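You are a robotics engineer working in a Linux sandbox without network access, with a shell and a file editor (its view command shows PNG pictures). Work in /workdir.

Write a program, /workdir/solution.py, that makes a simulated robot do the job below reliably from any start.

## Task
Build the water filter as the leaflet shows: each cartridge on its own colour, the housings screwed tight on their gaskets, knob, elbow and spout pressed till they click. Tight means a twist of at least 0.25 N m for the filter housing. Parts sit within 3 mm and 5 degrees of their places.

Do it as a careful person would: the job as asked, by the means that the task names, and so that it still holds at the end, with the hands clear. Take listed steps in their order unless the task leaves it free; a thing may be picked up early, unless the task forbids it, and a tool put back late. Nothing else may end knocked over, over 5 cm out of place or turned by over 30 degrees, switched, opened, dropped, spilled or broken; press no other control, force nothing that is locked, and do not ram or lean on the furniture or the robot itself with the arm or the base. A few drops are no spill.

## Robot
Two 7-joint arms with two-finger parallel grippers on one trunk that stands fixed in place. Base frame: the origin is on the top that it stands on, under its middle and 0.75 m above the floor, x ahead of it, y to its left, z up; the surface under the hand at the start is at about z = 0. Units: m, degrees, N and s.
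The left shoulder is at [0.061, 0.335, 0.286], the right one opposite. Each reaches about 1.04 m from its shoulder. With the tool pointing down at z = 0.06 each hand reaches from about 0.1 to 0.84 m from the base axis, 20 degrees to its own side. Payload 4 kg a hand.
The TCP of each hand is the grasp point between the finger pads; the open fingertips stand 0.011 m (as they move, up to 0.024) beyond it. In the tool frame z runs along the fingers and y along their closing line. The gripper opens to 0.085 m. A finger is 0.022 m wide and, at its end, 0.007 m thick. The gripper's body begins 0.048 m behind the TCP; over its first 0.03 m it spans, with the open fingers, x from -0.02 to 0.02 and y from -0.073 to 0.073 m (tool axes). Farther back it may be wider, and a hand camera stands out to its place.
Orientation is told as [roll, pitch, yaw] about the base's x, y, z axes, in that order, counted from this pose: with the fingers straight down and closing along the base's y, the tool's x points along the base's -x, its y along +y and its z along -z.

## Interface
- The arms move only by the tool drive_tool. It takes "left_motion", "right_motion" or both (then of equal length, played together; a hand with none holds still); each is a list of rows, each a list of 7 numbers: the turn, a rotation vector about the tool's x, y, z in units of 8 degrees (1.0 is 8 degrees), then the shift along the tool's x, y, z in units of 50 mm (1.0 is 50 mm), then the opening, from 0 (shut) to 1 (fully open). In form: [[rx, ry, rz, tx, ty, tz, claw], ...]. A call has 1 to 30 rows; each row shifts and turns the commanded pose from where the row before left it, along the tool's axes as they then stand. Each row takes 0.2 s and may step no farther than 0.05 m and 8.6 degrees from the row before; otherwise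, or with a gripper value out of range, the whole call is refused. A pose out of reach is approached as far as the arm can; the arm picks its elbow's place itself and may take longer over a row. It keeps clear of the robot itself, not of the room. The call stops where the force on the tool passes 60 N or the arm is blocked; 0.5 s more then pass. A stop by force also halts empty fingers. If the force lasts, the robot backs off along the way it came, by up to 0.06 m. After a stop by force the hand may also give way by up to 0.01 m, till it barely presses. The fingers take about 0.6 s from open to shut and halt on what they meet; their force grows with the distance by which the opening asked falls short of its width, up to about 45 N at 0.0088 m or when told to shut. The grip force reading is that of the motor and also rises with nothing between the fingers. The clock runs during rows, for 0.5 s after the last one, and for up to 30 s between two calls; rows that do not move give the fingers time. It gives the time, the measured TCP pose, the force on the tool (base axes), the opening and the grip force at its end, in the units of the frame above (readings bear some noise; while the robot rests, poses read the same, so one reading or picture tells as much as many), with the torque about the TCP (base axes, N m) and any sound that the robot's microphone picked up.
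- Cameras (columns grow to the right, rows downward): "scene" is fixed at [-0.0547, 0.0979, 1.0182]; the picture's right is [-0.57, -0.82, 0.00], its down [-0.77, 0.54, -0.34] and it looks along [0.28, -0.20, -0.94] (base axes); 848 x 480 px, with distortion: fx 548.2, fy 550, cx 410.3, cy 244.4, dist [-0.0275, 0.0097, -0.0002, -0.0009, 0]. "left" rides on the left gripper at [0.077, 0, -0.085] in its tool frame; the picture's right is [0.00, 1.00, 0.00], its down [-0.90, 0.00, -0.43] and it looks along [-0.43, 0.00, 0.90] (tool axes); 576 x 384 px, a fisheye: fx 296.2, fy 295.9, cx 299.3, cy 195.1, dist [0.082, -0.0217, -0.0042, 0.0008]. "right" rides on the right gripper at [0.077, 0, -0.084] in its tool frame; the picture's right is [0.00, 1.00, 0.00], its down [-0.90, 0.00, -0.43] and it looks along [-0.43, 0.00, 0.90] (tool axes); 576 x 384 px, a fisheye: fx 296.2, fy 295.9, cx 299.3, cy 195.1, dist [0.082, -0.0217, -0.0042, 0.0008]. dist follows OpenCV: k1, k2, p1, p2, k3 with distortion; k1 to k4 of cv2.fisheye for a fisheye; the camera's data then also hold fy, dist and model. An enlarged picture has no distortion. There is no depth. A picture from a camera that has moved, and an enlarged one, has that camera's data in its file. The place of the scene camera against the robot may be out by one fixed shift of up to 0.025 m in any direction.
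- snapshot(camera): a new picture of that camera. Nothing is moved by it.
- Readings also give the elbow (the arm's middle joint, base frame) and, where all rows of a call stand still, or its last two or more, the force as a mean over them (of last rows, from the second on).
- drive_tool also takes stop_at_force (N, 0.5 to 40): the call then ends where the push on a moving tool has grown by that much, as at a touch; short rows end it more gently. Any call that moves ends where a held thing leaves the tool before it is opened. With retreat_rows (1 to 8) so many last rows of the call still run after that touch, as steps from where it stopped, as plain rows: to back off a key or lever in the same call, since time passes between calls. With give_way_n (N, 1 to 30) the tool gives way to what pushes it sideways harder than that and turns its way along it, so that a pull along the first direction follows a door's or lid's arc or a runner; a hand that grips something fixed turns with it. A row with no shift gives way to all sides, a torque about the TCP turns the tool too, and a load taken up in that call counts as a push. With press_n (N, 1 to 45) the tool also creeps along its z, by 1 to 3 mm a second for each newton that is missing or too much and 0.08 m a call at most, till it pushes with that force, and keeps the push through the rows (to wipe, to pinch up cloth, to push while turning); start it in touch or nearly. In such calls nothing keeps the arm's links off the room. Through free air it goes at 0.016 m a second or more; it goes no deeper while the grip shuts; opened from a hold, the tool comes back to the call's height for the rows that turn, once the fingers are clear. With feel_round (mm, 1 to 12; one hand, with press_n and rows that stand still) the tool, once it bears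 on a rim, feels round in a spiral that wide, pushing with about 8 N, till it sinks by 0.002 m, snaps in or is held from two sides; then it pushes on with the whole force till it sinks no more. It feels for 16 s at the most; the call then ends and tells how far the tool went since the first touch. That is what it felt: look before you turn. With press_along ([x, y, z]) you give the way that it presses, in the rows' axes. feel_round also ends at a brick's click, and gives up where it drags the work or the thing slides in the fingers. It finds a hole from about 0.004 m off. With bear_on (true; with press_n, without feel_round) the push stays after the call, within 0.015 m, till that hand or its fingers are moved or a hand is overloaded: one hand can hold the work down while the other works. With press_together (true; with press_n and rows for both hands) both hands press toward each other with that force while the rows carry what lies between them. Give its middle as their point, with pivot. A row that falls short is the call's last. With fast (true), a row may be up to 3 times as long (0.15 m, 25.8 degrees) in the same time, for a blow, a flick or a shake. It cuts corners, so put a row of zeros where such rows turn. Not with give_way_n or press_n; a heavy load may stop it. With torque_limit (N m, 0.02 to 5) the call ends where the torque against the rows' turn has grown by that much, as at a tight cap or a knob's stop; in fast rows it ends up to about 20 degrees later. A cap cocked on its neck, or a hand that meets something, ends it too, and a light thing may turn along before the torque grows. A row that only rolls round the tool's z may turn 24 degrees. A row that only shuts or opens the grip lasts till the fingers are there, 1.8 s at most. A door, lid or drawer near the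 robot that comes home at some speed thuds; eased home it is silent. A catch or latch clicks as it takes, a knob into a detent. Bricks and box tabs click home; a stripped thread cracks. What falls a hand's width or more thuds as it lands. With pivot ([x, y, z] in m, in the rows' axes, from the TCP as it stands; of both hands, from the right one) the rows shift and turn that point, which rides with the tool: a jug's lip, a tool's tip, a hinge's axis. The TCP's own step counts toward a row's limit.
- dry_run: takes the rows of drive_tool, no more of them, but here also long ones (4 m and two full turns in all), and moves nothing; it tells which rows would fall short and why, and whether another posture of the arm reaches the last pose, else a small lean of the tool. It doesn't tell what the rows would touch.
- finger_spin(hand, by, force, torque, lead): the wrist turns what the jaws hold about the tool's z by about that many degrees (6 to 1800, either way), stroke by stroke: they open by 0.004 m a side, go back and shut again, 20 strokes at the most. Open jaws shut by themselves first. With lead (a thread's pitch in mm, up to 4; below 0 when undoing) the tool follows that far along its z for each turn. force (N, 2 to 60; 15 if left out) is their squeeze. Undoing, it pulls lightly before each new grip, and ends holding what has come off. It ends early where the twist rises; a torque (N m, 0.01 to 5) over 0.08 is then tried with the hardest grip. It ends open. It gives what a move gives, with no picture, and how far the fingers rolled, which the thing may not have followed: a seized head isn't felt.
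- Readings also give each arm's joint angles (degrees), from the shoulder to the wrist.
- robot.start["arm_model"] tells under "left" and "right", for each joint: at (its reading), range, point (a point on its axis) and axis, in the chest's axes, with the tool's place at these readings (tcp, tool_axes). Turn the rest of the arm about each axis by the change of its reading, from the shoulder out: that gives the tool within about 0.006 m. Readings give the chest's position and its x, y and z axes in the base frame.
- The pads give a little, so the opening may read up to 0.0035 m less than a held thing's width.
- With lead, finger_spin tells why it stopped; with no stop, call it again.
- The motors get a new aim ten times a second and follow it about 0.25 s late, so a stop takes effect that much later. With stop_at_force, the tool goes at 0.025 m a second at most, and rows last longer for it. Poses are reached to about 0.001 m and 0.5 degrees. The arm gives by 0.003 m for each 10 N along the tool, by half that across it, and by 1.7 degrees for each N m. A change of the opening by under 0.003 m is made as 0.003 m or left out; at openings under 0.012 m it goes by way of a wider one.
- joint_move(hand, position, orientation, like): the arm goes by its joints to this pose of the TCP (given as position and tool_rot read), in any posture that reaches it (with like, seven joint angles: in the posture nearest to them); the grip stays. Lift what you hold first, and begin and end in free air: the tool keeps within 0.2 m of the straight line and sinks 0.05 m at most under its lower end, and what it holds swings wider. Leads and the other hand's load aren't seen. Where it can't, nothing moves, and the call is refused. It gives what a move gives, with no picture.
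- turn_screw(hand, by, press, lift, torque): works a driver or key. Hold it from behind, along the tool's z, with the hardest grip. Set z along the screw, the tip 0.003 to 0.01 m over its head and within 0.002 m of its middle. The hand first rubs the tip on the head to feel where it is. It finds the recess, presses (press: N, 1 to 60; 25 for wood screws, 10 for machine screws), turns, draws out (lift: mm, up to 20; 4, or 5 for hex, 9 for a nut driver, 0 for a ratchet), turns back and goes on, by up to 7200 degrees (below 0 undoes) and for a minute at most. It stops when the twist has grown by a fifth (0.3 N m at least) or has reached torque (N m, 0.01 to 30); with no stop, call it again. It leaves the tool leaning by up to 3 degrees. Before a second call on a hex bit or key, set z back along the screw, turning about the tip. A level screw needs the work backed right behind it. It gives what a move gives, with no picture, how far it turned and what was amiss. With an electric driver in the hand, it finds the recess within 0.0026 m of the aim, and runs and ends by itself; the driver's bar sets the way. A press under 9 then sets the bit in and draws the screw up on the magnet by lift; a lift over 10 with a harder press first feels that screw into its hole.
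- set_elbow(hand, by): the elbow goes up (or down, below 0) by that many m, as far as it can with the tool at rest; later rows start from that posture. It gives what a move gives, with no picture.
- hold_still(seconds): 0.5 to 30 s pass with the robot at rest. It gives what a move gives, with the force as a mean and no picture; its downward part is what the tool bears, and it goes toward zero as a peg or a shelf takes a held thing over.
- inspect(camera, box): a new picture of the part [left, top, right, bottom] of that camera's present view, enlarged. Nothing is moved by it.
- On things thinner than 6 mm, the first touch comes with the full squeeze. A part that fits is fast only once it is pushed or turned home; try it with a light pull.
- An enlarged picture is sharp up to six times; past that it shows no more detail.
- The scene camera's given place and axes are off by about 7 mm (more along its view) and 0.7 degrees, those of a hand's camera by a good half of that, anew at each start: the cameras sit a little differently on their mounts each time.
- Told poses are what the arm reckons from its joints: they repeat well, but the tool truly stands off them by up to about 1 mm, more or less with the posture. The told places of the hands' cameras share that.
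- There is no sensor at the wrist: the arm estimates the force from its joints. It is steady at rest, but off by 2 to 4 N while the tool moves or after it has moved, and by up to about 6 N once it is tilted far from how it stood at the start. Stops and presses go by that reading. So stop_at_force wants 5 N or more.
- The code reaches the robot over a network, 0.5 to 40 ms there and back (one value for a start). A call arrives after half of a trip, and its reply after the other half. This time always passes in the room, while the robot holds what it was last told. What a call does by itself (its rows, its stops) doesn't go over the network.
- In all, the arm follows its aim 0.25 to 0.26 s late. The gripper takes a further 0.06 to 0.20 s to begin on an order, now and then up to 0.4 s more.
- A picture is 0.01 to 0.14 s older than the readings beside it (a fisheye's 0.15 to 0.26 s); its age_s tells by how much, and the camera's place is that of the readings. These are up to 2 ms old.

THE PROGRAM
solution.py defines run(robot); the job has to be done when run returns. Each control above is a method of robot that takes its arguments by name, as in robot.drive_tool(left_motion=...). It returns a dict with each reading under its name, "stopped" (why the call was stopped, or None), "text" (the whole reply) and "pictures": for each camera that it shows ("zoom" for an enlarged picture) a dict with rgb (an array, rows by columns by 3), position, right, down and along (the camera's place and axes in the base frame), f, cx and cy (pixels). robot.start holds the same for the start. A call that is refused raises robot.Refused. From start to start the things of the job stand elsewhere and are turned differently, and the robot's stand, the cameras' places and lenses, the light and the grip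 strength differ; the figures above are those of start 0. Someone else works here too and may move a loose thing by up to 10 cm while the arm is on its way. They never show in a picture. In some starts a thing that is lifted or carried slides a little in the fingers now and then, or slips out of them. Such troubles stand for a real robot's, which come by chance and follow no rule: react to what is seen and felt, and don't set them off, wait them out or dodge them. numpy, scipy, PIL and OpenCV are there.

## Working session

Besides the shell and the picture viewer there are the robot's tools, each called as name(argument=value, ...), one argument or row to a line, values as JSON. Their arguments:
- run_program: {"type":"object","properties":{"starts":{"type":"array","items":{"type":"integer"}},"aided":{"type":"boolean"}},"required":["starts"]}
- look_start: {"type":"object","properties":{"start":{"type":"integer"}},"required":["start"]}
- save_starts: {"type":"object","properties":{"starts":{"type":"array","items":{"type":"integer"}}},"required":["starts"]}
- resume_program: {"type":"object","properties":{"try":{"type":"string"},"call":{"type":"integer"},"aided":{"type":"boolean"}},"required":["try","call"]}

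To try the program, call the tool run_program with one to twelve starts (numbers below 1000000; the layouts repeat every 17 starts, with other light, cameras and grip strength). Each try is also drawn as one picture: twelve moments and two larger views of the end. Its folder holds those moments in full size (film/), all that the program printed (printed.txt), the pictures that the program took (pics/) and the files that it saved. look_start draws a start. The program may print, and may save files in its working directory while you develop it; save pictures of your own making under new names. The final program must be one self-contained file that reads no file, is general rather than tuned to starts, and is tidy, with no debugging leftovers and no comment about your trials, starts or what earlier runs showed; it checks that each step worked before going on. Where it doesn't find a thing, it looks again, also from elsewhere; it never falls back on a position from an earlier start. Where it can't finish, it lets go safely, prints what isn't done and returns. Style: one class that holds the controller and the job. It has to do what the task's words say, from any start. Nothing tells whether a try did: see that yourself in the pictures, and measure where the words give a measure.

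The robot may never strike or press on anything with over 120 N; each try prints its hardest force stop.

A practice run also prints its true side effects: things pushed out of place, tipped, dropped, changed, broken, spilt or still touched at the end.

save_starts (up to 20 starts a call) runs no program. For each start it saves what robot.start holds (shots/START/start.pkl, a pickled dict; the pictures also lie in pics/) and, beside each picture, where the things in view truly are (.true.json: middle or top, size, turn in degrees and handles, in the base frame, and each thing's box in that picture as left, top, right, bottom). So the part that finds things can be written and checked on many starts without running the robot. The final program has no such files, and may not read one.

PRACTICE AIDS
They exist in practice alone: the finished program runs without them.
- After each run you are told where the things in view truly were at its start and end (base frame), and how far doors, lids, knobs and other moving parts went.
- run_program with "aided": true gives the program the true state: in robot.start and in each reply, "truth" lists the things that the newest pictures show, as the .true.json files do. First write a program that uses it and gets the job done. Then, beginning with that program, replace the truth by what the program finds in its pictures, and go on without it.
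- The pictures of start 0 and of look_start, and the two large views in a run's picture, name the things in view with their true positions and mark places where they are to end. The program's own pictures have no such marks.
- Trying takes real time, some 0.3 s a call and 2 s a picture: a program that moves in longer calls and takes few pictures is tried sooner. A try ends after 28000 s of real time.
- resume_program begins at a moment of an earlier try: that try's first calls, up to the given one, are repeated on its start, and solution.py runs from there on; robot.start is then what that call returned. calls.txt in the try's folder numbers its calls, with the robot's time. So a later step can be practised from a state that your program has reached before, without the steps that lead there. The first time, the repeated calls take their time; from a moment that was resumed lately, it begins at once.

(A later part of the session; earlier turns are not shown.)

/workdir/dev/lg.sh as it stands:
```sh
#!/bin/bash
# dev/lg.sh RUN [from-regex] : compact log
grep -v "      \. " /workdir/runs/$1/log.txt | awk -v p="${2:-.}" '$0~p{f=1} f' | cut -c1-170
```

run_program(
  starts=[85,86,88,89,90,92,93,94,95,96],
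)

```text
start 85: the program ran to its end; ended at 9405 s after 2217 calls; force stops 0; side effects: none; picture: runs/038_start85/film.png
truly, at the start (base frame, m): water filter base middle [0.334, -0.084, 0.028], turned 14.0 degrees; housing gasket middle [0.342, 0.175, 0.014], turned 1.0 degrees; sediment cartridge middle [0.24, 0.257, 0.047], turned 1.0 degrees; housing gasket middle [0.34, 0.259, 0.014], turned 1.0 degrees; carbon cartridge middle [0.238, 0.341, 0.047], turned 1.0 degrees; housing gasket middle [0.338, 0.343, 0.014], turned 1.0 degrees; mineral cartridge middle [0.242, 0.173, 0.047], turned 1.0 degrees; filter housing middle [0.253, -0.269, 0.054], turned 180.0 degrees; filter housing middle [0.253, -0.355, 0.054], turned 180.0 degrees; filter housing middle [0.289, -0.439, 0.032], turned -166.0 degrees; swivel spout middle [0.355, -0.436, 0.073], turned -180.0 degrees; inlet elbow middle [0.355, -0.339, 0.023], turned 180.0 degrees; tap knob middle [0.355, -0.265, 0.015], turned 180.0 degrees; water filter leaflet middle [0.608, -0.053, 0.133], turned -87.0 degrees; spray bottle trigger middle [0.5, -0.699, 0.097], turned to -0.0 degrees (shut 0.0, open 20.0); filter housing tray middle [0.305, -0.355, 0.011], turned 180.0 degrees
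truly, at the end (base frame, m): water filter base middle [0.334, -0.084, 0.028], turned 14.0 degrees; housing gasket middle [0.342, 0.175, 0.014], turned 1.0 degrees; sediment cartridge middle [0.24, 0.257, 0.047], turned 1.0 degrees; housing gasket middle [0.34, 0.259, 0.014], turned 1.0 degrees; carbon cartridge middle [0.238, 0.341, 0.047], turned 1.0 degrees; housing gasket middle [0.338, 0.343, 0.014], turned 1.0 degrees; mineral cartridge middle [0.242, 0.173, 0.047], turned 1.0 degrees; filter housing middle [0.35, -0.562, 0.05], turned 80.0 degrees; filter housing middle [0.191, -0.551, 0.05], turned 130.0 degrees; filter housing middle [0.289, -0.44, 0.032], turned -123.0 degrees; swivel spout middle [0.355, -0.436, 0.073], turned -180.0 degrees; inlet elbow middle [0.304, -0.248, 0.013], turned 100.0 degrees; tap knob middle [0.457, -0.148, 0.011], turned -162.0 degrees
truly, parts that move: spray bottle trigger turns from 0 (shut) to 20 (open) degrees: -0 at the start, -0 to -0 on the way, -0 at the end
elbow: it slipped out of the fingers
elbow: the elbow isn't where it was
elbow: there is no way to bring it to its seat
elbow: there is no way to bring it to its seat
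elbow: there is no way to bring it to its seat
elbow: there is no way to bring it to its seat
elbow: there is no way to bring it to its seat
elbow: there is no way to bring it to its seat
elbow: there is no way to bring it to its seat
elbow: there is no way to bring it to its seat
elbow: there is no way to bring it to its seat
elbow: there is no way to bring it to its seat
elbow: there is no way to bring it to its seat
FAILED the elbow couldn't be fitted
knob: it slipped out of the fingers
knob: not found: knob
knob: not found: knob
knob: not found: knob
knob: not found: housing, knob
knob: not found: housing, knob
knob: not found: housing, knob
knob: not found: housing, knob
knob: not found: housing, knob
knob: not found: housing, knob
knob: not found: housing, knob
knob: not found: housing, knob
knob: not found: housing, knob
knob: not found: housing, knob
knob: not found: housing, knob
knob: not found: housing, knob
FAILED the knob couldn't be fitted

start 86: the program ran to its end; ended at 839 s after 339 calls; force stops 0; side effects: none; picture: runs/038_start86/film.png
truly, at the start (base frame, m): water filter base middle [0.296, -0.208, 0.028], turned -160.0 degrees; housing gasket middle [0.287, 0.037, 0.014], turned -1.0 degrees; sediment cartridge middle [0.188, 0.122, 0.047], turned -1.0 degrees; housing gasket middle [0.288, 0.121, 0.014], turned -1.0 degrees; carbon cartridge middle [0.19, 0.206, 0.047], turned -1.0 degrees; housing gasket middle [0.29, 0.205, 0.014], turned -1.0 degrees; mineral cartridge middle [0.187, 0.038, 0.047], turned -1.0 degrees; filter housing middle [0.203, -0.419, 0.054], turned 180.0 degrees; filter housing middle [0.091, -0.476, 0.028], turned 105.0 degrees; filter housing middle [0.225, -0.504, 0.032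], turned -120.0 degrees; swivel spout middle [0.305, -0.586, 0.073], turned -180.0 degrees; inlet elbow middle [0.305, -0.489, 0.023], turned 180.0 degrees; tap knob middle [0.305, -0.415, 0.015], turned 180.0 degrees; filter cartridge tray middle [0.246, 0.121, 0.006], turned -1.0 degrees; water filter leaflet middle [0.576, -0.212, 0.133], turned -88.0 degrees; filter housing tray middle [0.255, -0.505, 0.011], turned 180.0 degrees
truly, at the end (base frame, m): water filter base middle [0.296, -0.208, 0.028], turned -160.0 degrees; housing gasket middle [0.287, 0.037, 0.014], turned -1.0 degrees; sediment cartridge middle [0.188, 0.122, 0.047], turned -1.0 degrees; housing gasket middle [0.288, 0.121, 0.014], turned -1.0 degrees; carbon cartridge middle [0.19, 0.206, 0.047], turned -1.0 degrees; housing gasket middle [0.29, 0.205, 0.014], turned -1.0 degrees; mineral cartridge middle [0.187, 0.038, 0.047], turned -1.0 degrees; filter housing middle [0.202, -0.419, 0.054], turned -180.0 degrees; filter housing middle [0.091, -0.476, 0.028], turned 105.0 degrees; filter housing middle [0.229, -0.501, 0.032], turned 33.0 degrees; swivel spout middle [0.305, -0.586, 0.073], turned -180.0 degrees; inlet elbow middle [0.417, -0.218, 0.049], turned -159.0 degrees; tap knob middle [0.269, -0.262, 0.053], turned -177.0 degrees
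truly, parts that move: spray bottle trigger turns from 0 (shut) to 20 (open) degrees: -0 at the start, -0 to -0 on the way, -0 at the end
elbow: it slipped out of the fingers
knob: it slipped out of the fingers

start 88: the program ran to its end; ended at 371 s after 195 calls; force stops 0; side effects: none; picture: runs/038_start88/film.png
truly, at the start (base frame, m): water filter base middle [0.369, -0.139, 0.028], turned -36.0 degrees; housing gasket middle [0.347, 0.071, 0.014], turned 0.0 degrees; sediment cartridge middle [0.247, 0.155, 0.047], turned 0.0 degrees; housing gasket middle [0.347, 0.155, 0.014], turned 0.0 degrees; carbon cartridge middle [0.247, 0.239, 0.047], turned 0.0 degrees; housing gasket middle [0.347, 0.239, 0.014], turned 0.0 degrees; mineral cartridge middle [0.247, 0.071, 0.047], turned 0.0 degrees; filter housing middle [0.253, -0.369, 0.054], turned 180.0 degrees; filter housing middle [0.161, -0.473, 0.028], turned 92.0 degrees; filter housing middle [0.253, -0.541, 0.054], turned 180.0 degrees; swivel spout middle [0.355, -0.536, 0.073], turned -180.0 degrees; inlet elbow middle [0.355, -0.439, 0.023], turned 180.0 degrees; tap knob middle [0.355, -0.365, 0.015], turned 180.0 degrees; water filter leaflet middle [0.632, -0.132, 0.133], turned -90.0 degrees; filter housing tray middle [0.305, -0.455, 0.011], turned 180.0 degrees; spray bottle trigger middle [0.5, -0.799, 0.097], turned to -0.0 degrees (shut 0.0, open 20.0)
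truly, at the end (base frame, m): water filter base middle [0.369, -0.139, 0.028], turned -36.0 degrees; housing gasket middle [0.347, 0.071, 0.014], turned 0.0 degrees; sediment cartridge middle [0.247, 0.155, 0.047], turned 0.0 degrees; housing gasket middle [0.347, 0.155, 0.014], turned 0.0 degrees; carbon cartridge middle [0.247, 0.239, 0.047], turned 0.0 degrees; housing gasket middle [0.347, 0.239, 0.014], turned 0.0 degrees; mineral cartridge middle [0.247, 0.071, 0.047], turned 0.0 degrees; filter housing middle [0.253, -0.369, 0.054], turned 180.0 degrees; filter housing middle [0.161, -0.473, 0.028], turned 92.0 degrees; filter housing middle [0.253, -0.541, 0.054], turned 180.0 degrees; swivel spout middle [0.355, -0.536, 0.073], turned -180.0 degrees; inlet elbow middle [0.31, -0.033, 0.049], turned -36.0 degrees; tap knob middle [0.429, -0.132, 0.053], turned 161.0 degrees
truly, parts that move: spray bottle trigger turns from 0 (shut) to 20 (open) degrees: -0 at the start, -0 to -0 on the way, -0 at the end
elbow: it slipped out of the fingers
knob: it slipped out of the fingers

start 89: the program ran to its end; ended at 1473 s after 601 calls; force stops 0; side effects: none; picture: runs/038_start89/film.png
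truly, at the start (base frame, m): water filter base middle [0.338, -0.2, 0.028], turned 49.0 degrees; housing gasket middle [0.347, 0.021, 0.014], turned 0.0 degrees; sediment cartridge middle [0.247, 0.105, 0.047], turned 0.0 degrees; housing gasket middle [0.347, 0.105, 0.014], turned 0.0 degrees; carbon cartridge middle [0.247, 0.189, 0.047], turned 0.0 degrees; housing gasket middle [0.347, 0.189, 0.014], turned 0.0 degrees; mineral cartridge middle [0.247, 0.021, 0.047], turned 0.0 degrees; filter housing middle [0.253, -0.419, 0.054], turned 180.0 degrees; filter housing middle [0.16, -0.517, 0.028], turned -106.0 degrees; filter housing middle [0.286, -0.6, 0.032], turned -70.0 degrees; swivel spout middle [0.355, -0.586, 0.073], turned -180.0 degrees; inlet elbow middle [0.355, -0.489, 0.023], turned 180.0 degrees; tap knob middle [0.355, -0.415, 0.015], turned 180.0 degrees; water filter leaflet middle [0.614, -0.178, 0.133], turned -86.0 degrees; filter housing tray middle [0.305, -0.505, 0.011], turned 180.0 degrees; filter cartridge tray middle [0.305, 0.105, 0.006], turned 0.0 degrees
truly, at the end (base frame, m): water filter base middle [0.338, -0.2, 0.028], turned 49.0 degrees; housing gasket middle [0.347, 0.021, 0.014], turned 0.0 degrees; sediment cartridge middle [0.247, 0.105, 0.047], turned 0.0 degrees; housing gasket middle [0.347, 0.105, 0.014], turned 0.0 degrees; carbon cartridge middle [0.247, 0.189, 0.047], turned 0.0 degrees; housing gasket middle [0.347, 0.189, 0.014], turned 0.0 degrees; mineral cartridge middle [0.247, 0.021, 0.047], turned 0.0 degrees; filter housing middle [0.481, -0.611, 0.05], turned 175.0 degrees; filter housing middle [0.16, -0.517, 0.028], turned -106.0 degrees; filter housing middle [0.285, -0.608, 0.032],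 turned -98.0 degrees; swivel spout middle [0.355, -0.586, 0.073], turned -180.0 degrees; inlet elbow middle [0.268, -0.359, 0.009], turned 57.0 degrees; tap knob middle [0.335, -0.14, 0.053], turned 147.0 degrees
truly, parts that move: spray bottle trigger turns from 0 (shut) to 20 (open) degrees: -0 at the start, -0 to -0 on the way, -0 at the end
elbow: it slipped out of the fingers
elbow: there is no way to bring it to its seat
elbow: there is no way to bring it to its seat
elbow: there is no way to bring it to its seat
elbow: there is no way to bring it to its seat
elbow: there is no way to bring it to its seat
elbow: there is no way to bring it to its seat
elbow: there is no way to bring it to its seat
elbow: there is no way to bring it to its seat
elbow: there is no way to bring it to its seat
elbow: there is no way to bring it to its seat
elbow: there is no way to bring it to its seat
elbow: there is no way to bring it to its seat
elbow: there is no way to bring it to its seat
FAILED the elbow couldn't be fitted
knob: it slipped out of the fingers

start 90: the program ran to its end; ended at 583 s after 282 calls; force stops 0; side effects: none; picture: runs/038_start90/film.png
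truly, at the start (base frame, m): water filter base middle [0.357, -0.124, 0.028], turned 24.0 degrees; housing gasket middle [0.347, 0.071, 0.014], turned 0.0 degrees; sediment cartridge middle [0.247, 0.155, 0.047], turned 0.0 degrees; housing gasket middle [0.347, 0.155, 0.014], turned 0.0 degrees; carbon cartridge middle [0.247, 0.239, 0.047], turned 0.0 degrees; housing gasket middle [0.347, 0.239, 0.014], turned 0.0 degrees; mineral cartridge middle [0.247, 0.071, 0.047], turned 0.0 degrees; filter housing middle [0.253, -0.365, 0.054], turned -176.0 degrees; filter housing middle [0.259, -0.451, 0.054], turned -176.0 degrees; filter housing middle [0.173, -0.589, 0.028], turned 129.0 degrees; swivel spout middle [0.366, -0.525, 0.073], turned -176.0 degrees; inlet elbow middle [0.359, -0.428, 0.023], turned -176.0 degrees; tap knob middle [0.354, -0.354, 0.015], turned -176.0 degrees; water filter leaflet middle [0.636, -0.131, 0.133], turned -90.0 degrees; filter housing tray middle [0.311, -0.448, 0.011], turned -176.0 degrees; spray bottle trigger middle [0.5, -0.799, 0.097], turned to -0.0 degrees (shut 0.0, open 20.0)
truly, at the end (base frame, m): water filter base middle [0.357, -0.124, 0.028], turned 24.0 degrees; housing gasket middle [0.347, 0.071, 0.014], turned 0.0 degrees; sediment cartridge middle [0.247, 0.155, 0.047], turned 0.0 degrees; housing gasket middle [0.347, 0.155, 0.014], turned 0.0 degrees; carbon cartridge middle [0.247, 0.239, 0.047], turned 0.0 degrees; housing gasket middle [0.347, 0.239, 0.014], turned 0.0 degrees; mineral cartridge middle [0.247, 0.071, 0.047], turned 0.0 degrees; filter housing middle [0.255, -0.365, 0.054], turned -176.0 degrees; filter housing middle [0.261, -0.451, 0.054], turned -176.0 degrees; filter housing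 middle [0.173, -0.589, 0.028], turned 129.0 degrees; swivel spout middle [0.44, -0.619, 0.008], turned 90.0 degrees; inlet elbow middle [0.236, -0.123, 0.049], turned 23.0 degrees; tap knob middle [0.38, -0.068, 0.053], turned -61.0 degrees
truly, parts that move: spray bottle trigger turns from 0 (shut) to 20 (open) degrees: -0 at the start, -0 to -0 on the way, -0 at the end
elbow: it slipped out of the fingers
knob: it slipped out of the fingers

start 92: the program ran to its end; ended at 869 s after 362 calls; force stops 0; side effects: none; picture: runs/038_start92/film.png
truly, at the start (base frame, m): water filter base middle [0.384, -0.154, 0.028], turned -91.0 degrees; housing gasket middle [0.335, 0.071, 0.014], turned -1.0 degrees; sediment cartridge middle [0.236, 0.157, 0.047], turned -1.0 degrees; housing gasket middle [0.336, 0.155, 0.014], turned -1.0 degrees; carbon cartridge middle [0.238, 0.241, 0.047], turned -1.0 degrees; housing gasket middle [0.338, 0.239, 0.014], turned -1.0 degrees; mineral cartridge middle [0.235, 0.073, 0.047], turned -1.0 degrees; filter housing middle [0.256, -0.365, 0.054], turned 179.0 degrees; filter housing middle [0.254, -0.451, 0.054], turned 179.0 degrees; filter housing middle [0.286, -0.522, 0.032], turned -76.0 degrees; swivel spout middle [0.355, -0.533, 0.073], turned 179.0 degrees; inlet elbow middle [0.357, -0.435, 0.023], turned 179.0 degrees; tap knob middle [0.358, -0.362, 0.015], turned 179.0 degrees; water filter leaflet middle [0.609, -0.178, 0.133], turned -90.0 degrees; filter housing tray middle [0.306, -0.451, 0.011], turned 179.0 degrees; spray bottle trigger middle [0.5, -0.799, 0.097], turned to -0.0 degrees (shut 0.0, open 20.0)
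truly, at the end (base frame, m): water filter base middle [0.384, -0.154, 0.028], turned -91.0 degrees; housing gasket middle [0.335, 0.071, 0.014], turned -1.0 degrees; sediment cartridge middle [0.236, 0.157, 0.047], turned -1.0 degrees; housing gasket middle [0.336, 0.155, 0.014], turned -1.0 degrees; carbon cartridge middle [0.238, 0.241, 0.047], turned -1.0 degrees; housing gasket middle [0.338, 0.239, 0.014], turned -1.0 degrees; mineral cartridge middle [0.235, 0.073, 0.047], turned -1.0 degrees; filter housing middle [0.255, -0.364, 0.054], turned 179.0 degrees; filter housing middle [0.254, -0.45, 0.054], turned 179.0 degrees; filter housing middle [0.287, -0.557, 0.032], turned -88.0 degrees; swivel spout middle [0.355, -0.533, 0.073], turned 179.0 degrees; inlet elbow middle [0.492, -0.043, 0.009], turned 42.0 degrees; tap knob middle [0.425, -0.199, 0.053], turned -134.0 degrees
truly, parts that move: spray bottle trigger turns from 0 (shut) to 20 (open) degrees: -0 at the start, -0 to -0 on the way, -0 at the end
elbow: it slipped out of the fingers
elbow: there is no way to bring it to its seat
elbow: there is no way to bring it to its seat
elbow: there is no way to bring it to its seat
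elbow: there is no way to bring it to its seat
elbow: there is no way to bring it to its seat
elbow: there is no way to bring it to its seat
elbow: there is no way to bring it to its seat
elbow: there is no way to bring it to its seat
elbow: there is no way to bring it to its seat
elbow: there is no way to bring it to its seat
elbow: there is no way to bring it to its seat
elbow: there is no way to bring it to its seat
elbow: there is no way to bring it to its seat
elbow: there is no way to bring it to its seat
elbow: there is no way to bring it to its seat
FAILED the elbow couldn't be fitted
knob: it slipped out of the fingers
knob: the right hand met something

start 93: the program ran to its end; ended at 335 s after 178 calls; force stops 0; side effects: none; picture: runs/038_start93/film.png
truly, at the start (base frame, m): water filter base middle [0.309, -0.192, 0.028], turned -93.0 degrees; housing gasket middle [0.294, 0.02, 0.014], turned 3.0 degrees; sediment cartridge middle [0.19, 0.099, 0.047], turned 3.0 degrees; housing gasket middle [0.29, 0.104, 0.014], turned 3.0 degrees; carbon cartridge middle [0.185, 0.183, 0.047], turned 3.0 degrees; housing gasket middle [0.285, 0.188, 0.014], turned 3.0 degrees; mineral cartridge middle [0.194, 0.015, 0.047], turned 3.0 degrees; filter housing middle [0.203, -0.414, 0.054], turned -179.0 degrees; filter housing middle [0.014, -0.427, 0.028], turned -25.0 degrees; filter housing middle [0.089, -0.644, 0.028], turned 95.0 degrees; swivel spout middle [0.307, -0.581, 0.073], turned -179.0 degrees; inlet elbow middle [0.306, -0.483, 0.023], turned -179.0 degrees; tap knob middle [0.305, -0.409, 0.015], turned -179.0 degrees; water filter leaflet middle [0.519, -0.128, 0.133], turned -91.0 degrees; filter housing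 tray middle [0.256, -0.5, 0.011], turned -179.0 degrees; filter cartridge tray middle [0.248, 0.102, 0.006], turned 3.0 degrees
truly, at the end (base frame, m): water filter base middle [0.309, -0.192, 0.028], turned -93.0 degrees; housing gasket middle [0.294, 0.02, 0.014], turned 3.0 degrees; sediment cartridge middle [0.19, 0.099, 0.047], turned 3.0 degrees; housing gasket middle [0.29, 0.104, 0.014], turned 3.0 degrees; carbon cartridge middle [0.185, 0.183, 0.047], turned 3.0 degrees; housing gasket middle [0.285, 0.188, 0.014], turned 3.0 degrees; mineral cartridge middle [0.194, 0.015, 0.047], turned 3.0 degrees; filter housing middle [0.203, -0.414, 0.054], turned -179.0 degrees; filter housing middle [0.014, -0.427, 0.028], turned -25.0 degrees; filter housing middle [0.089, -0.644, 0.028], turned 95.0 degrees; swivel spout middle [0.307, -0.58, 0.073], turned -179.0 degrees; inlet elbow middle [0.365, -0.086, 0.049], turned -98.0 degrees; tap knob middle [0.349, -0.238, 0.053], turned 173.0 degrees
truly, parts that move: spray bottle trigger turns from 0 (shut) to 20 (open) degrees: -0 at the start, -0 to -0 on the way, -0 at the end
elbow: it slipped out of the fingers
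The elbow is fast, but seems to point 5 degrees aside.
knob: it slipped out of the fingers

start 94: the program ran to its end; ended at 1814 s after 691 calls; force stops 0; side effects: none; picture: runs/038_start94/film.png
truly, at the start (base frame, m): water filter base middle [0.302, -0.112, 0.028], turned 148.0 degrees; housing gasket middle [0.297, 0.121, 0.014], turned 0.0 degrees; sediment cartridge middle [0.197, 0.205, 0.047], turned 0.0 degrees; housing gasket middle [0.297, 0.205, 0.014], turned 0.0 degrees; carbon cartridge middle [0.197, 0.289, 0.047], turned 0.0 degrees; housing gasket middle [0.297, 0.289, 0.014], turned 0.0 degrees; mineral cartridge middle [0.197, 0.121, 0.047], turned 0.0 degrees; filter housing middle [0.203, -0.319, 0.054], turned 180.0 degrees; filter housing middle [0.186, -0.408, 0.032], turned -97.0 degrees; filter housing middle [0.203, -0.491, 0.054], turned 180.0 degrees; swivel spout middle [0.305, -0.486, 0.073], turned -180.0 degrees; inlet elbow middle [0.305, -0.389, 0.023], turned 180.0 degrees; tap knob middle [0.305, -0.315, 0.015], turned 180.0 degrees; water filter leaflet middle [0.583, -0.084, 0.133], turned -91.0 degrees; spray bottle trigger middle [0.45, -0.748, 0.097], turned to -0.0 degrees (shut 0.0, open 20.0); filter housing tray middle [0.255, -0.405, 0.011], turned 180.0 degrees
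truly, at the end (base frame, m): 
truly, parts that move: spray bottle trigger turns from 0 (shut) to 20 (open) degrees: -0 at the start, -0 to -0 on the way, -0 at the end
elbow: it slipped out of the fingers
elbow: there is no way to bring it to its seat
elbow: there is no way to bring it to its seat
elbow: there is no way to bring it to its seat
elbow: there is no way to bring it to its seat
elbow: there is no way to bring it to its seat
elbow: there is no way to bring it to its seat
elbow: there is no way to bring it to its seat
elbow: there is no way to bring it to its seat
elbow: there is no way to bring it to its seat
elbow: there is no way to bring it to its seat
elbow: there is no way to bring it to its seat
elbow: there is no way to bring it to its seat
elbow: there is no way to bring it to its seat
elbow: there is no way to bring it to its seat
FAILED the elbow couldn't be fitted
knob: it slipped out of the fingers
knob: the knob doesn't go in
knob: the knob doesn't go in
knob: the knob doesn't go in
knob: the knob doesn't go in
knob: the knob doesn't go in
knob: the knob doesn't go in
knob: the knob doesn't go in
knob: the knob doesn't go in
knob: the knob doesn't go in
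knob: the knob doesn't go in
knob: the knob doesn't go in
knob: the knob doesn't go in
knob: the knob doesn't go in
knob: the knob doesn't go in
knob: the knob doesn't go in
FAILED the knob couldn't be fitted

start 95: the program ran to its end; ended at 885 s after 399 calls; force stops 0; side effects: none; picture: runs/038_start95/film.png
truly, at the start (base frame, m): water filter base middle [0.381, -0.163, 0.028], turned -94.0 degrees; housing gasket middle [0.347, 0.071, 0.014], turned 0.0 degrees; sediment cartridge middle [0.247, 0.155, 0.047], turned 0.0 degrees; housing gasket middle [0.347, 0.155, 0.014], turned 0.0 degrees; carbon cartridge middle [0.247, 0.239, 0.047], turned 0.0 degrees; housing gasket middle [0.347, 0.239, 0.014], turned 0.0 degrees; mineral cartridge middle [0.247, 0.071, 0.047], turned 0.0 degrees; filter housing middle [0.253, -0.369, 0.054], turned 180.0 degrees; filter housing middle [0.247, -0.478, 0.032], turned -73.0 degrees; filter housing middle [0.168, -0.605, 0.028], turned -85.0 degrees; swivel spout middle [0.355, -0.536, 0.073], turned -180.0 degrees; inlet elbow middle [0.355, -0.439, 0.023], turned 180.0 degrees; tap knob middle [0.355, -0.365, 0.015], turned 180.0 degrees; water filter leaflet middle [0.615, -0.141, 0.133], turned -94.0 degrees; filter housing tray middle [0.305, -0.455, 0.011], turned 180.0 degrees; filter cartridge tray middle [0.305, 0.155, 0.006], turned 0.0 degrees
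truly, at the end (base frame, m): water filter base middle [0.381, -0.163, 0.028], turned -94.0 degrees; housing gasket middle [0.347, 0.071, 0.014], turned 0.0 degrees; sediment cartridge middle [0.247, 0.155, 0.047], turned 0.0 degrees; housing gasket middle [0.347, 0.155, 0.014], turned 0.0 degrees; carbon cartridge middle [0.247, 0.239, 0.047], turned 0.0 degrees; housing gasket middle [0.347, 0.239, 0.014], turned 0.0 degrees; mineral cartridge middle [0.247, 0.071, 0.047], turned 0.0 degrees; filter housing middle [0.281, -0.37, 0.054], turned -177.0 degrees; filter housing middle [0.312, -0.485, 0.032], turned -18.0 degrees; filter housing middle [0.168, -0.605, 0.028], turned -85.0 degrees; swivel spout middle [0.393, -0.532, 0.073], turned -174.0 degrees; inlet elbow middle [0.501, 0.191, 0.009], turned 28.0 degrees; tap knob middle [0.42, -0.209, 0.053], turned 167.0 degrees
truly, parts that move: spray bottle trigger turns from 0 (shut) to 20 (open) degrees: -0 at the start, -0 to -0 on the way, -0 at the end
elbow: it slipped out of the fingers
elbow: it slipped out of the fingers
elbow: the fingers missed it
elbow: the elbow isn't where it was
elbow: the fingers missed it
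elbow: the right hand met something
elbow: the base isn't found
elbow: the base isn't found
elbow: the base isn't found
elbow: the base isn't found
elbow: the base isn't found
elbow: the base isn't found
elbow: the base isn't found
elbow: the base isn't found
elbow: the base isn't found
FAILED the elbow couldn't be fitted
knob: it slipped out of the fingers

start 96: the program ran to its end; ended at 794 s after 385 calls; force stops 0; side effects: none; picture: runs/038_start96/film.png
truly, at the start (base frame, m): water filter base middle [0.298, -0.188, 0.028], turned 25.0 degrees; housing gasket middle [0.296, 0.035, 0.014], turned 5.0 degrees; sediment cartridge middle [0.188, 0.11, 0.047], turned 5.0 degrees; housing gasket middle [0.288, 0.119, 0.014], turned 5.0 degrees; carbon cartridge middle [0.18, 0.193, 0.047], turned 5.0 degrees; housing gasket middle [0.28, 0.203, 0.014], turned 5.0 degrees; mineral cartridge middle [0.196, 0.026, 0.047], turned 5.0 degrees; filter housing middle [0.203, -0.419, 0.054], turned 180.0 degrees; filter housing middle [0.101, -0.543, 0.028], turned -36.0 degrees; filter housing middle [0.217, -0.54, 0.032], turned -54.0 degrees; swivel spout middle [0.305, -0.586, 0.073], turned -180.0 degrees; inlet elbow middle [0.305, -0.489, 0.023], turned 180.0 degrees; tap knob middle [0.305, -0.415, 0.015], turned 180.0 degrees; spray bottle trigger middle [0.45, -0.849, 0.097], turned to -0.0 degrees (shut 0.0, open 20.0); water filter leaflet middle [0.577, -0.237, 0.133], turned -88.0 degrees; filter housing tray middle [0.255, -0.505, 0.011], turned 180.0 degrees
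truly, at the end (base frame, m): water filter base middle [0.298, -0.188, 0.028], turned 25.0 degrees; housing gasket middle [0.296, 0.035, 0.014], turned 5.0 degrees; sediment cartridge middle [0.188, 0.11, 0.047], turned 5.0 degrees; housing gasket middle [0.288, 0.119, 0.014], turned 5.0 degrees; carbon cartridge middle [0.18, 0.193, 0.047], turned 5.0 degrees; housing gasket middle [0.28, 0.203, 0.014], turned 5.0 degrees; mineral cartridge middle [0.196, 0.026, 0.047], turned 5.0 degrees; filter housing middle [0.196, -0.412, 0.054], turned -178.0 degrees; filter housing middle [0.101, -0.543, 0.028], turned -36.0 degrees; filter housing middle [0.208, -0.508, 0.032], turned 107.0 degrees; swivel spout middle [0.305, -0.575, 0.073], turned -178.0 degrees; inlet elbow middle [0.177, -0.19, 0.049], turned 26.0 degrees; tap knob middle [0.32, -0.131, 0.053], turned -166.0 degrees
truly, parts that move: spray bottle trigger turns from 0 (shut) to 20 (open) degrees: -0 at the start, -0 to -0 on the way, -0 at the end
elbow: it slipped out of the fingers
elbow: the left hand falls short
elbow: the left hand falls short
knob: it slipped out of the fingers
```

```bash
cd /workdir; for s in 85 86 88 89 90 92 93 94 95 96; do grep -h SPOUTX runs/038_start$s/log.txt; done; for s in 85 89 92 94; do echo == $s; dev/lg.sh 038_start$s "DROP" | grep -v "find_base\|follow base" | head -22 | cut -c1-150; done
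```

```text
 134.8 SPOUTX 179.1 178.6 -178.9 -179.3 -179.3 179.8
 160.4 SPOUTX -179.8 178.8 -179.1 -179.1 179.3 -179.9
 137.6 SPOUTX -179.2 179.3 -179.9 -179.2 179.6 -179.4
 162.2 SPOUTX -178.6 178.1 -179.3 -179.1 -179.4 -179.5
 140.0 SPOUTX -175.1 -176.7 -175.3 -175.1 -176.3 -175.5
 141.0 SPOUTX 180.0 178.1 179.0 179.2 178.9 -179.9
 144.3 SPOUTX 180.0 179.8 -179.9 -179.0 -179.7 -179.1
 138.9 SPOUTX -179.3 179.3 179.3 -179.0 179.3 -179.6
 139.2 SPOUTX -179.3 179.2 179.4 -179.7 179.5 -179.5
 144.5 SPOUTX 178.6 179.0 179.8 -179.0 179.5 -179.8
== 85
 159.8 ** DROP elbow [ 0.3394 -0.2605  0.111 ]
 161.1    forget elbow [ 0.3394 -0.2605  0.111 ]
 161.1 !! elbow: it slipped out of the fingers
 186.0   found elbow [ 0.2994 -0.2492  0.0228] lean 0 0.50  pic 23
 215.2    locate #11 0.44 True [ 0.2926 -0.2456  0.0145] lean 30 d (-6.8 3.6 -8.3|22.0 20.7 -0.4)
 226.9    bare spots [[0.45, -0.54, 0.0], [0.49, -0.42, 0.0], [0.35, -0.56, 0.0], [0.47, -0.32, 0.0]]
 226.9   plan housing right cost 1.7 tilt 23 w 0.055 [ 0.2525 -0.2694  0.0528] lean 0 via (350.0 -560.0 0.0|0.0 0.0 0.0)
 262.2    follow housing #12 0.53 True d (-0.2 -0.7 0.4|0.1 -0.1 -0.0)
 265.8    follow housing #13 0.51 True d (0.0 -0.0 0.4|-0.1 -0.0 -0.0)
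 271.6   set_down
 280.6    load #14 0.43 True d (0.3 0.1 -0.1|-0.1 0.1 0.0)
 300.4   plan elbow right cost 3.2 tilt 27 w 0.018 [ 0.2926 -0.2456  0.0145] lean 30 
 314.9    follow elbow #16 0.00 False d (0.0 0.0 0.0|0.0 0.0 0.0)
 314.9    forget elbow [ 0.2926 -0.2456  0.0145]
 314.9 !! elbow: the elbow isn't where it was
 331.5   found elbow [ 0.3058 -0.2478  0.0146] lean 89 0.45  pic 33
 352.5    locate #18 0.54 True [ 0.3052 -0.2473  0.0122] lean 91 d (-0.6 0.6 -2.4|3.1 -0.4 -0.6)
 366.0    bare spots [[0.49, -0.42, 0.0], [0.45, -0.54, 0.0], [0.47, -0.32, 0.0], [0.2, -0.55, 0.0]]
 366.0   plan knob right cost 2.3 tilt 5 w 0.026 [ 0.355  -0.2661  0.0137] lean 0 via (450.0 -540.0 0.0|0.0 0.0 0.0)
 402.0    follow knob #19 0.74 True d (-1.0 0.7 0.3|-0.0 -0.0 0.0)
 406.0    follow knob #20 0.72 True d (-0.0 0.2 -0.1|0.0 -0.0 -0.0)
 410.1   set_down
== 89
 188.0 ** DROP elbow [ 0.2955 -0.37    0.1415]
 189.9    forget elbow [ 0.2955 -0.3701  0.1415]
 189.9 !! elbow: it slipped out of the fingers
 212.1   found elbow [ 0.269  -0.3602  0.0132] lean 89 0.50  pic 24
 234.1    locate #11 0.37 True [ 0.2685 -0.3596  0.0094] lean 92 d (-0.5 0.6 -3.8|-0.5 -2.6 2.4)
 249.2    bare spots [[0.45, -0.3, 0.0], [0.29, -0.52, 0.0], [0.48, -0.61, 0.0], [0.5, 0.19, 0.0], [0.43, 0.3, 0.0]]
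 249.2   plan housing right cost 1.5 tilt 15 w 0.055 [ 0.2527 -0.4188  0.0546] lean 0 via (480.0 -610.0 0.0|0.0 0.0 0.0)
 288.6    follow housing #12 0.53 True d (-1.1 0.6 -1.0|0.1 -0.0 -0.0)
 293.1    follow housing #13 0.43 True d (-0.2 -0.3 0.0|-0.1 0.0 -0.0)
 297.8   set_down
 304.6    load #14 0.39 True d (0.2 -0.1 0.1|-0.0 0.0 0.0)
 348.1    bare spots [[0.46, -0.34, 0.0], [0.28, -0.45, 0.0], [0.5, 0.19, 0.0], [0.43, 0.3, 0.0]]
 348.1   plan knob right cost 3.3 tilt 5 w 0.026 [ 0.3549 -0.4144  0.0135] lean 0 via (460.0 -340.0 0.0|0.0 0.0 0.0)
 382.4    follow knob #16 0.61 True d (-0.6 -1.0 0.2|0.1 0.0 -0.0)
 385.7    follow knob #17 0.60 True d (0.0 -0.3 -0.1|0.1 -0.0 -0.0)
 390.9   set_down
 401.8    load #18 0.45 True d (0.4 0.1 0.3|-0.0 0.5 -0.0)
 458.6    bare spots [[0.28, -0.45, 0.0], [0.5, 0.19, 0.0], [0.43, 0.3, 0.0], [0.19, -0.12, 0.0], [0.46, -0.26, 0.0], [0.14, -0.21, 0.0]]
 458.6 !! elbow: there is no way to bring it to its seat
 501.6    bare spots [[0.28, -0.45, 0.0], [0.47, -0.52, 0.0], [0.5, 0.19, 0.0], [0.43, 0.3, 0.0]]
 501.6 !! elbow: there is no way to bring it to its seat
 551.8    bare spots [[0.28, -0.45, 0.0], [0.5, 0.19, 0.0], [0.43, 0.3, 0.0], [0.19, -0.12, 0.0], [0.46, -0.26, 0.0], [0.14, -0.21, 0.0]]
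== 92
 165.4 ** DROP elbow [ 0.4357 -0.0446  0.0934]
 169.1    forget elbow [ 0.4356 -0.0446  0.0934]
 169.1 !! elbow: it slipped out of the fingers
 185.5   found elbow [ 0.489  -0.0361  0.0225] lean 0 0.48  pic 24
 204.4    forget elbow [ 0.489  -0.0361  0.0225]
 204.4    locate #13 0.33 False [ 0.489  -0.0361  0.0225] lean 0 d (0.0 0.0 0.0|-0.0 -0.0 -0.0)
 204.4   found elbow [ 0.4927 -0.0448  0.0156] lean 90 0.46  pic 24
 212.6    locate #14 0.47 True [ 0.4922 -0.0437  0.0091] lean 91 d (-0.5 1.1 -6.5|-0.7 -1.4 -0.8)
 228.4    bare spots [[0.16, -0.25, 0.0], [0.48, -0.49, 0.0], [0.44, -0.62, 0.0], [0.14, -0.62, 0.0]]
 228.4 !! elbow: there is no way to bring it to its seat
 259.6    bare spots [[0.16, -0.25, 0.0], [0.48, -0.49, 0.0], [0.44, -0.62, 0.0], [0.14, -0.62, 0.0]]
 259.6 !! elbow: there is no way to bring it to its seat
 291.6    bare spots [[0.16, -0.25, 0.0], [0.48, -0.49, 0.0], [0.44, -0.62, 0.0], [0.14, -0.62, 0.0]]
 291.6 !! elbow: there is no way to bring it to its seat
 324.3    bare spots [[0.16, -0.25, 0.0], [0.48, -0.49, 0.0], [0.44, -0.62, 0.0], [0.14, -0.62, 0.0]]
 324.3 !! elbow: there is no way to bring it to its seat
 357.5    bare spots [[0.16, -0.25, 0.0], [0.48, -0.49, 0.0], [0.44, -0.62, 0.0], [0.14, -0.62, 0.0]]
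 357.5 !! elbow: there is no way to bring it to its seat
 389.9    bare spots [[0.16, -0.25, 0.0], [0.48, -0.49, 0.0], [0.44, -0.62, 0.0], [0.14, -0.62, 0.0]]
 389.9 !! elbow: there is no way to bring it to its seat
 422.6    bare spots [[0.48, -0.49, 0.0], [0.17, -0.25, 0.0], [0.44, -0.62, 0.0], [0.14, -0.62, 0.0]]
 422.6 !! elbow: there is no way to bring it to its seat
== 94
 161.6 ** DROP elbow [ 0.3244 -0.3481  0.1304]
 162.9    forget elbow [ 0.3238 -0.3489  0.1304]
 162.9 !! elbow: it slipped out of the fingers
 185.2   found elbow [ 0.3372 -0.37    0.0208] lean 89 0.36  pic 23
 205.8    forget elbow [ 0.3372 -0.37    0.0208]
 205.8    locate #11 0.00 False [ 0.3372 -0.37    0.0208] lean 90 d (0.0 0.0 0.0|-0.0 -0.0 -0.0)
 209.9   found elbow [ 0.3266 -0.3614  0.0094] lean 90 0.45  pic 26
 238.8    locate #12 0.66 True [ 0.3287 -0.3635  0.0125] lean 79 d (2.1 -2.1 3.1|-0.1 -20.3 5.8)
 243.5    bare spots [[0.46, -0.44, 0.0], [0.43, -0.57, 0.0], [0.44, -0.34, 0.0], [0.33, -0.6, 0.0]]
 243.5   plan knob right cost 2.7 tilt 18 w 0.026 [ 0.3045 -0.3148  0.0135] lean 0 via (430.0 -570.0 0.0|0.0 0.0 0.0)
 271.3    follow knob #13 0.74 True d (-0.8 0.3 0.6|-0.0 -0.0 0.0)
 275.3    follow knob #14 0.70 True d (0.2 -0.3 0.4|0.0 0.0 -0.0)
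 279.0   set_down
 284.6    load #15 0.68 True d (-0.1 -0.0 0.0|0.1 -0.3 -0.0)
 320.3    bare spots [[0.46, -0.45, 0.0], [0.43, -0.32, 0.0], [0.36, -0.6, 0.0], [0.14, -0.6, 0.0], [0.49, -0.61, 0.0], [0.24, -0.61, 0.0]]
 320.3 !! elbow: there is no way to bring it to its seat
 357.6    bare spots [[0.46, -0.44, 0.0], [0.44, -0.34, 0.0], [0.36, -0.6, 0.0], [0.14, -0.6, 0.0], [0.49, -0.61, 0.0], [0.24, -0.61, 0.0]]
 357.6 !! elbow: there is no way to bring it to its seat
 396.2    bare spots [[0.46, -0.44, 0.0], [0.44, -0.34, 0.0], [0.36, -0.6, 0.0], [0.14, -0.6, 0.0], [0.49, -0.61, 0.0]]
 396.2 !! elbow: there is no way to bring it to its seat
 432.7    bare spots [[0.46, -0.44, 0.0], [0.44, -0.34, 0.0], [0.36, -0.6, 0.0], [0.14, -0.6, 0.0], [0.49, -0.61, 0.0], [0.24, -0.61, 0.0]]
 432.7 !! elbow: there is no way to bring it to its seat
```

```bash
cd /workdir; ls; ls src dev; wc -l src/*.py; cat dev/mk.sh; cat dev/lg.sh; ls runs | tail -20
```

```text
all.txt
bak
dev
lst.py
pics
runs
shots
solution.py
src
start0
dev:
cal.py
core0.py
debug.py
det.py
e1.py
e2.py
e3.py
e4.py
e5.py
ed.py
fing.py
fits.py
g1.py
g2.py
lg.sh
lib0.py
lib1.py
mk.sh
mock0.py
mont.py
mounts.pkl
plan.py
plans.sh
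r.sh
rt.py
sim.py
spins.py
t1.py
t2.py
t3.py
t4.py
things0.pkl
things11.pkl
things15.pkl
things18.pkl
things21.pkl
things26.pkl
things29.pkl
things8.pkl
tools.py
vis.py
x1.py
x2.npy
x2.py

src:
a_geom.py
b_wire.py
c_parts.py
d_space.py
e_job.py
  198 src/a_geom.py
  279 src/b_wire.py
  241 src/c_parts.py
   36 src/d_space.py
  902 src/e_job.py
 1656 total
#!/bin/bash
# dev/mk.sh final | [DROP="dict(elbow=1)"] [SEED=n] [FROM="run time"] [NSTEPS=n] dev/mk.sh [only kinds...]
cd /workdir
if [ "$1" = final ]; then cat src/[a-e]_*.py > solution.py; else (cat src/[a-e]_*.py dev/debug.py; echo "ONLY='$*'.split(); DROP=${DROP:-dict()}; SEED=${SEED:-0}; NSTEPS=${NSTEPS:-99}; TROUBLED=${TROUBLED:-0}; SKEW=${SKEW:-0}"
python3 - $FROM <<'P'
import sys,pickle,base64
if len(sys.argv)<3: print('STATE=None')
else:
    S=pickle.load(open(f'runs/{sys.argv[1]}/states.pkl','rb')); t=min(S,key=lambda t:abs(t-float(sys.argv[2])))
    print('STATE=%r'%base64.b64encode(S[t]))
    L=[l.split() for l in open(f'runs/{sys.argv[1]}/calls.txt') if l[0].isdigit()]
    print('state at',t,'calls',[l for l in L if abs(float(l[1])-t)<.3],file=sys.stderr)
P
) > solution.py; fi
python3 -c "import runpy,os;os.chdir('/tmp');runpy.run_path('/workdir/solution.py')"
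#!/bin/bash
# dev/lg.sh RUN [from-regex] : compact log
grep -v "      \. " /workdir/runs/$1/log.txt | awk -v p="${2:-.}" '$0~p{f=1} f' | cut -c1-170
037_start87
037_start88
037_start89
037_start90
037_start91
037_start92
037_start93
037_start94
037_start95
037_start96
038_start85
038_start86
038_start88
038_start89
038_start90
038_start92
038_start93
038_start94
038_start95
038_start96
```

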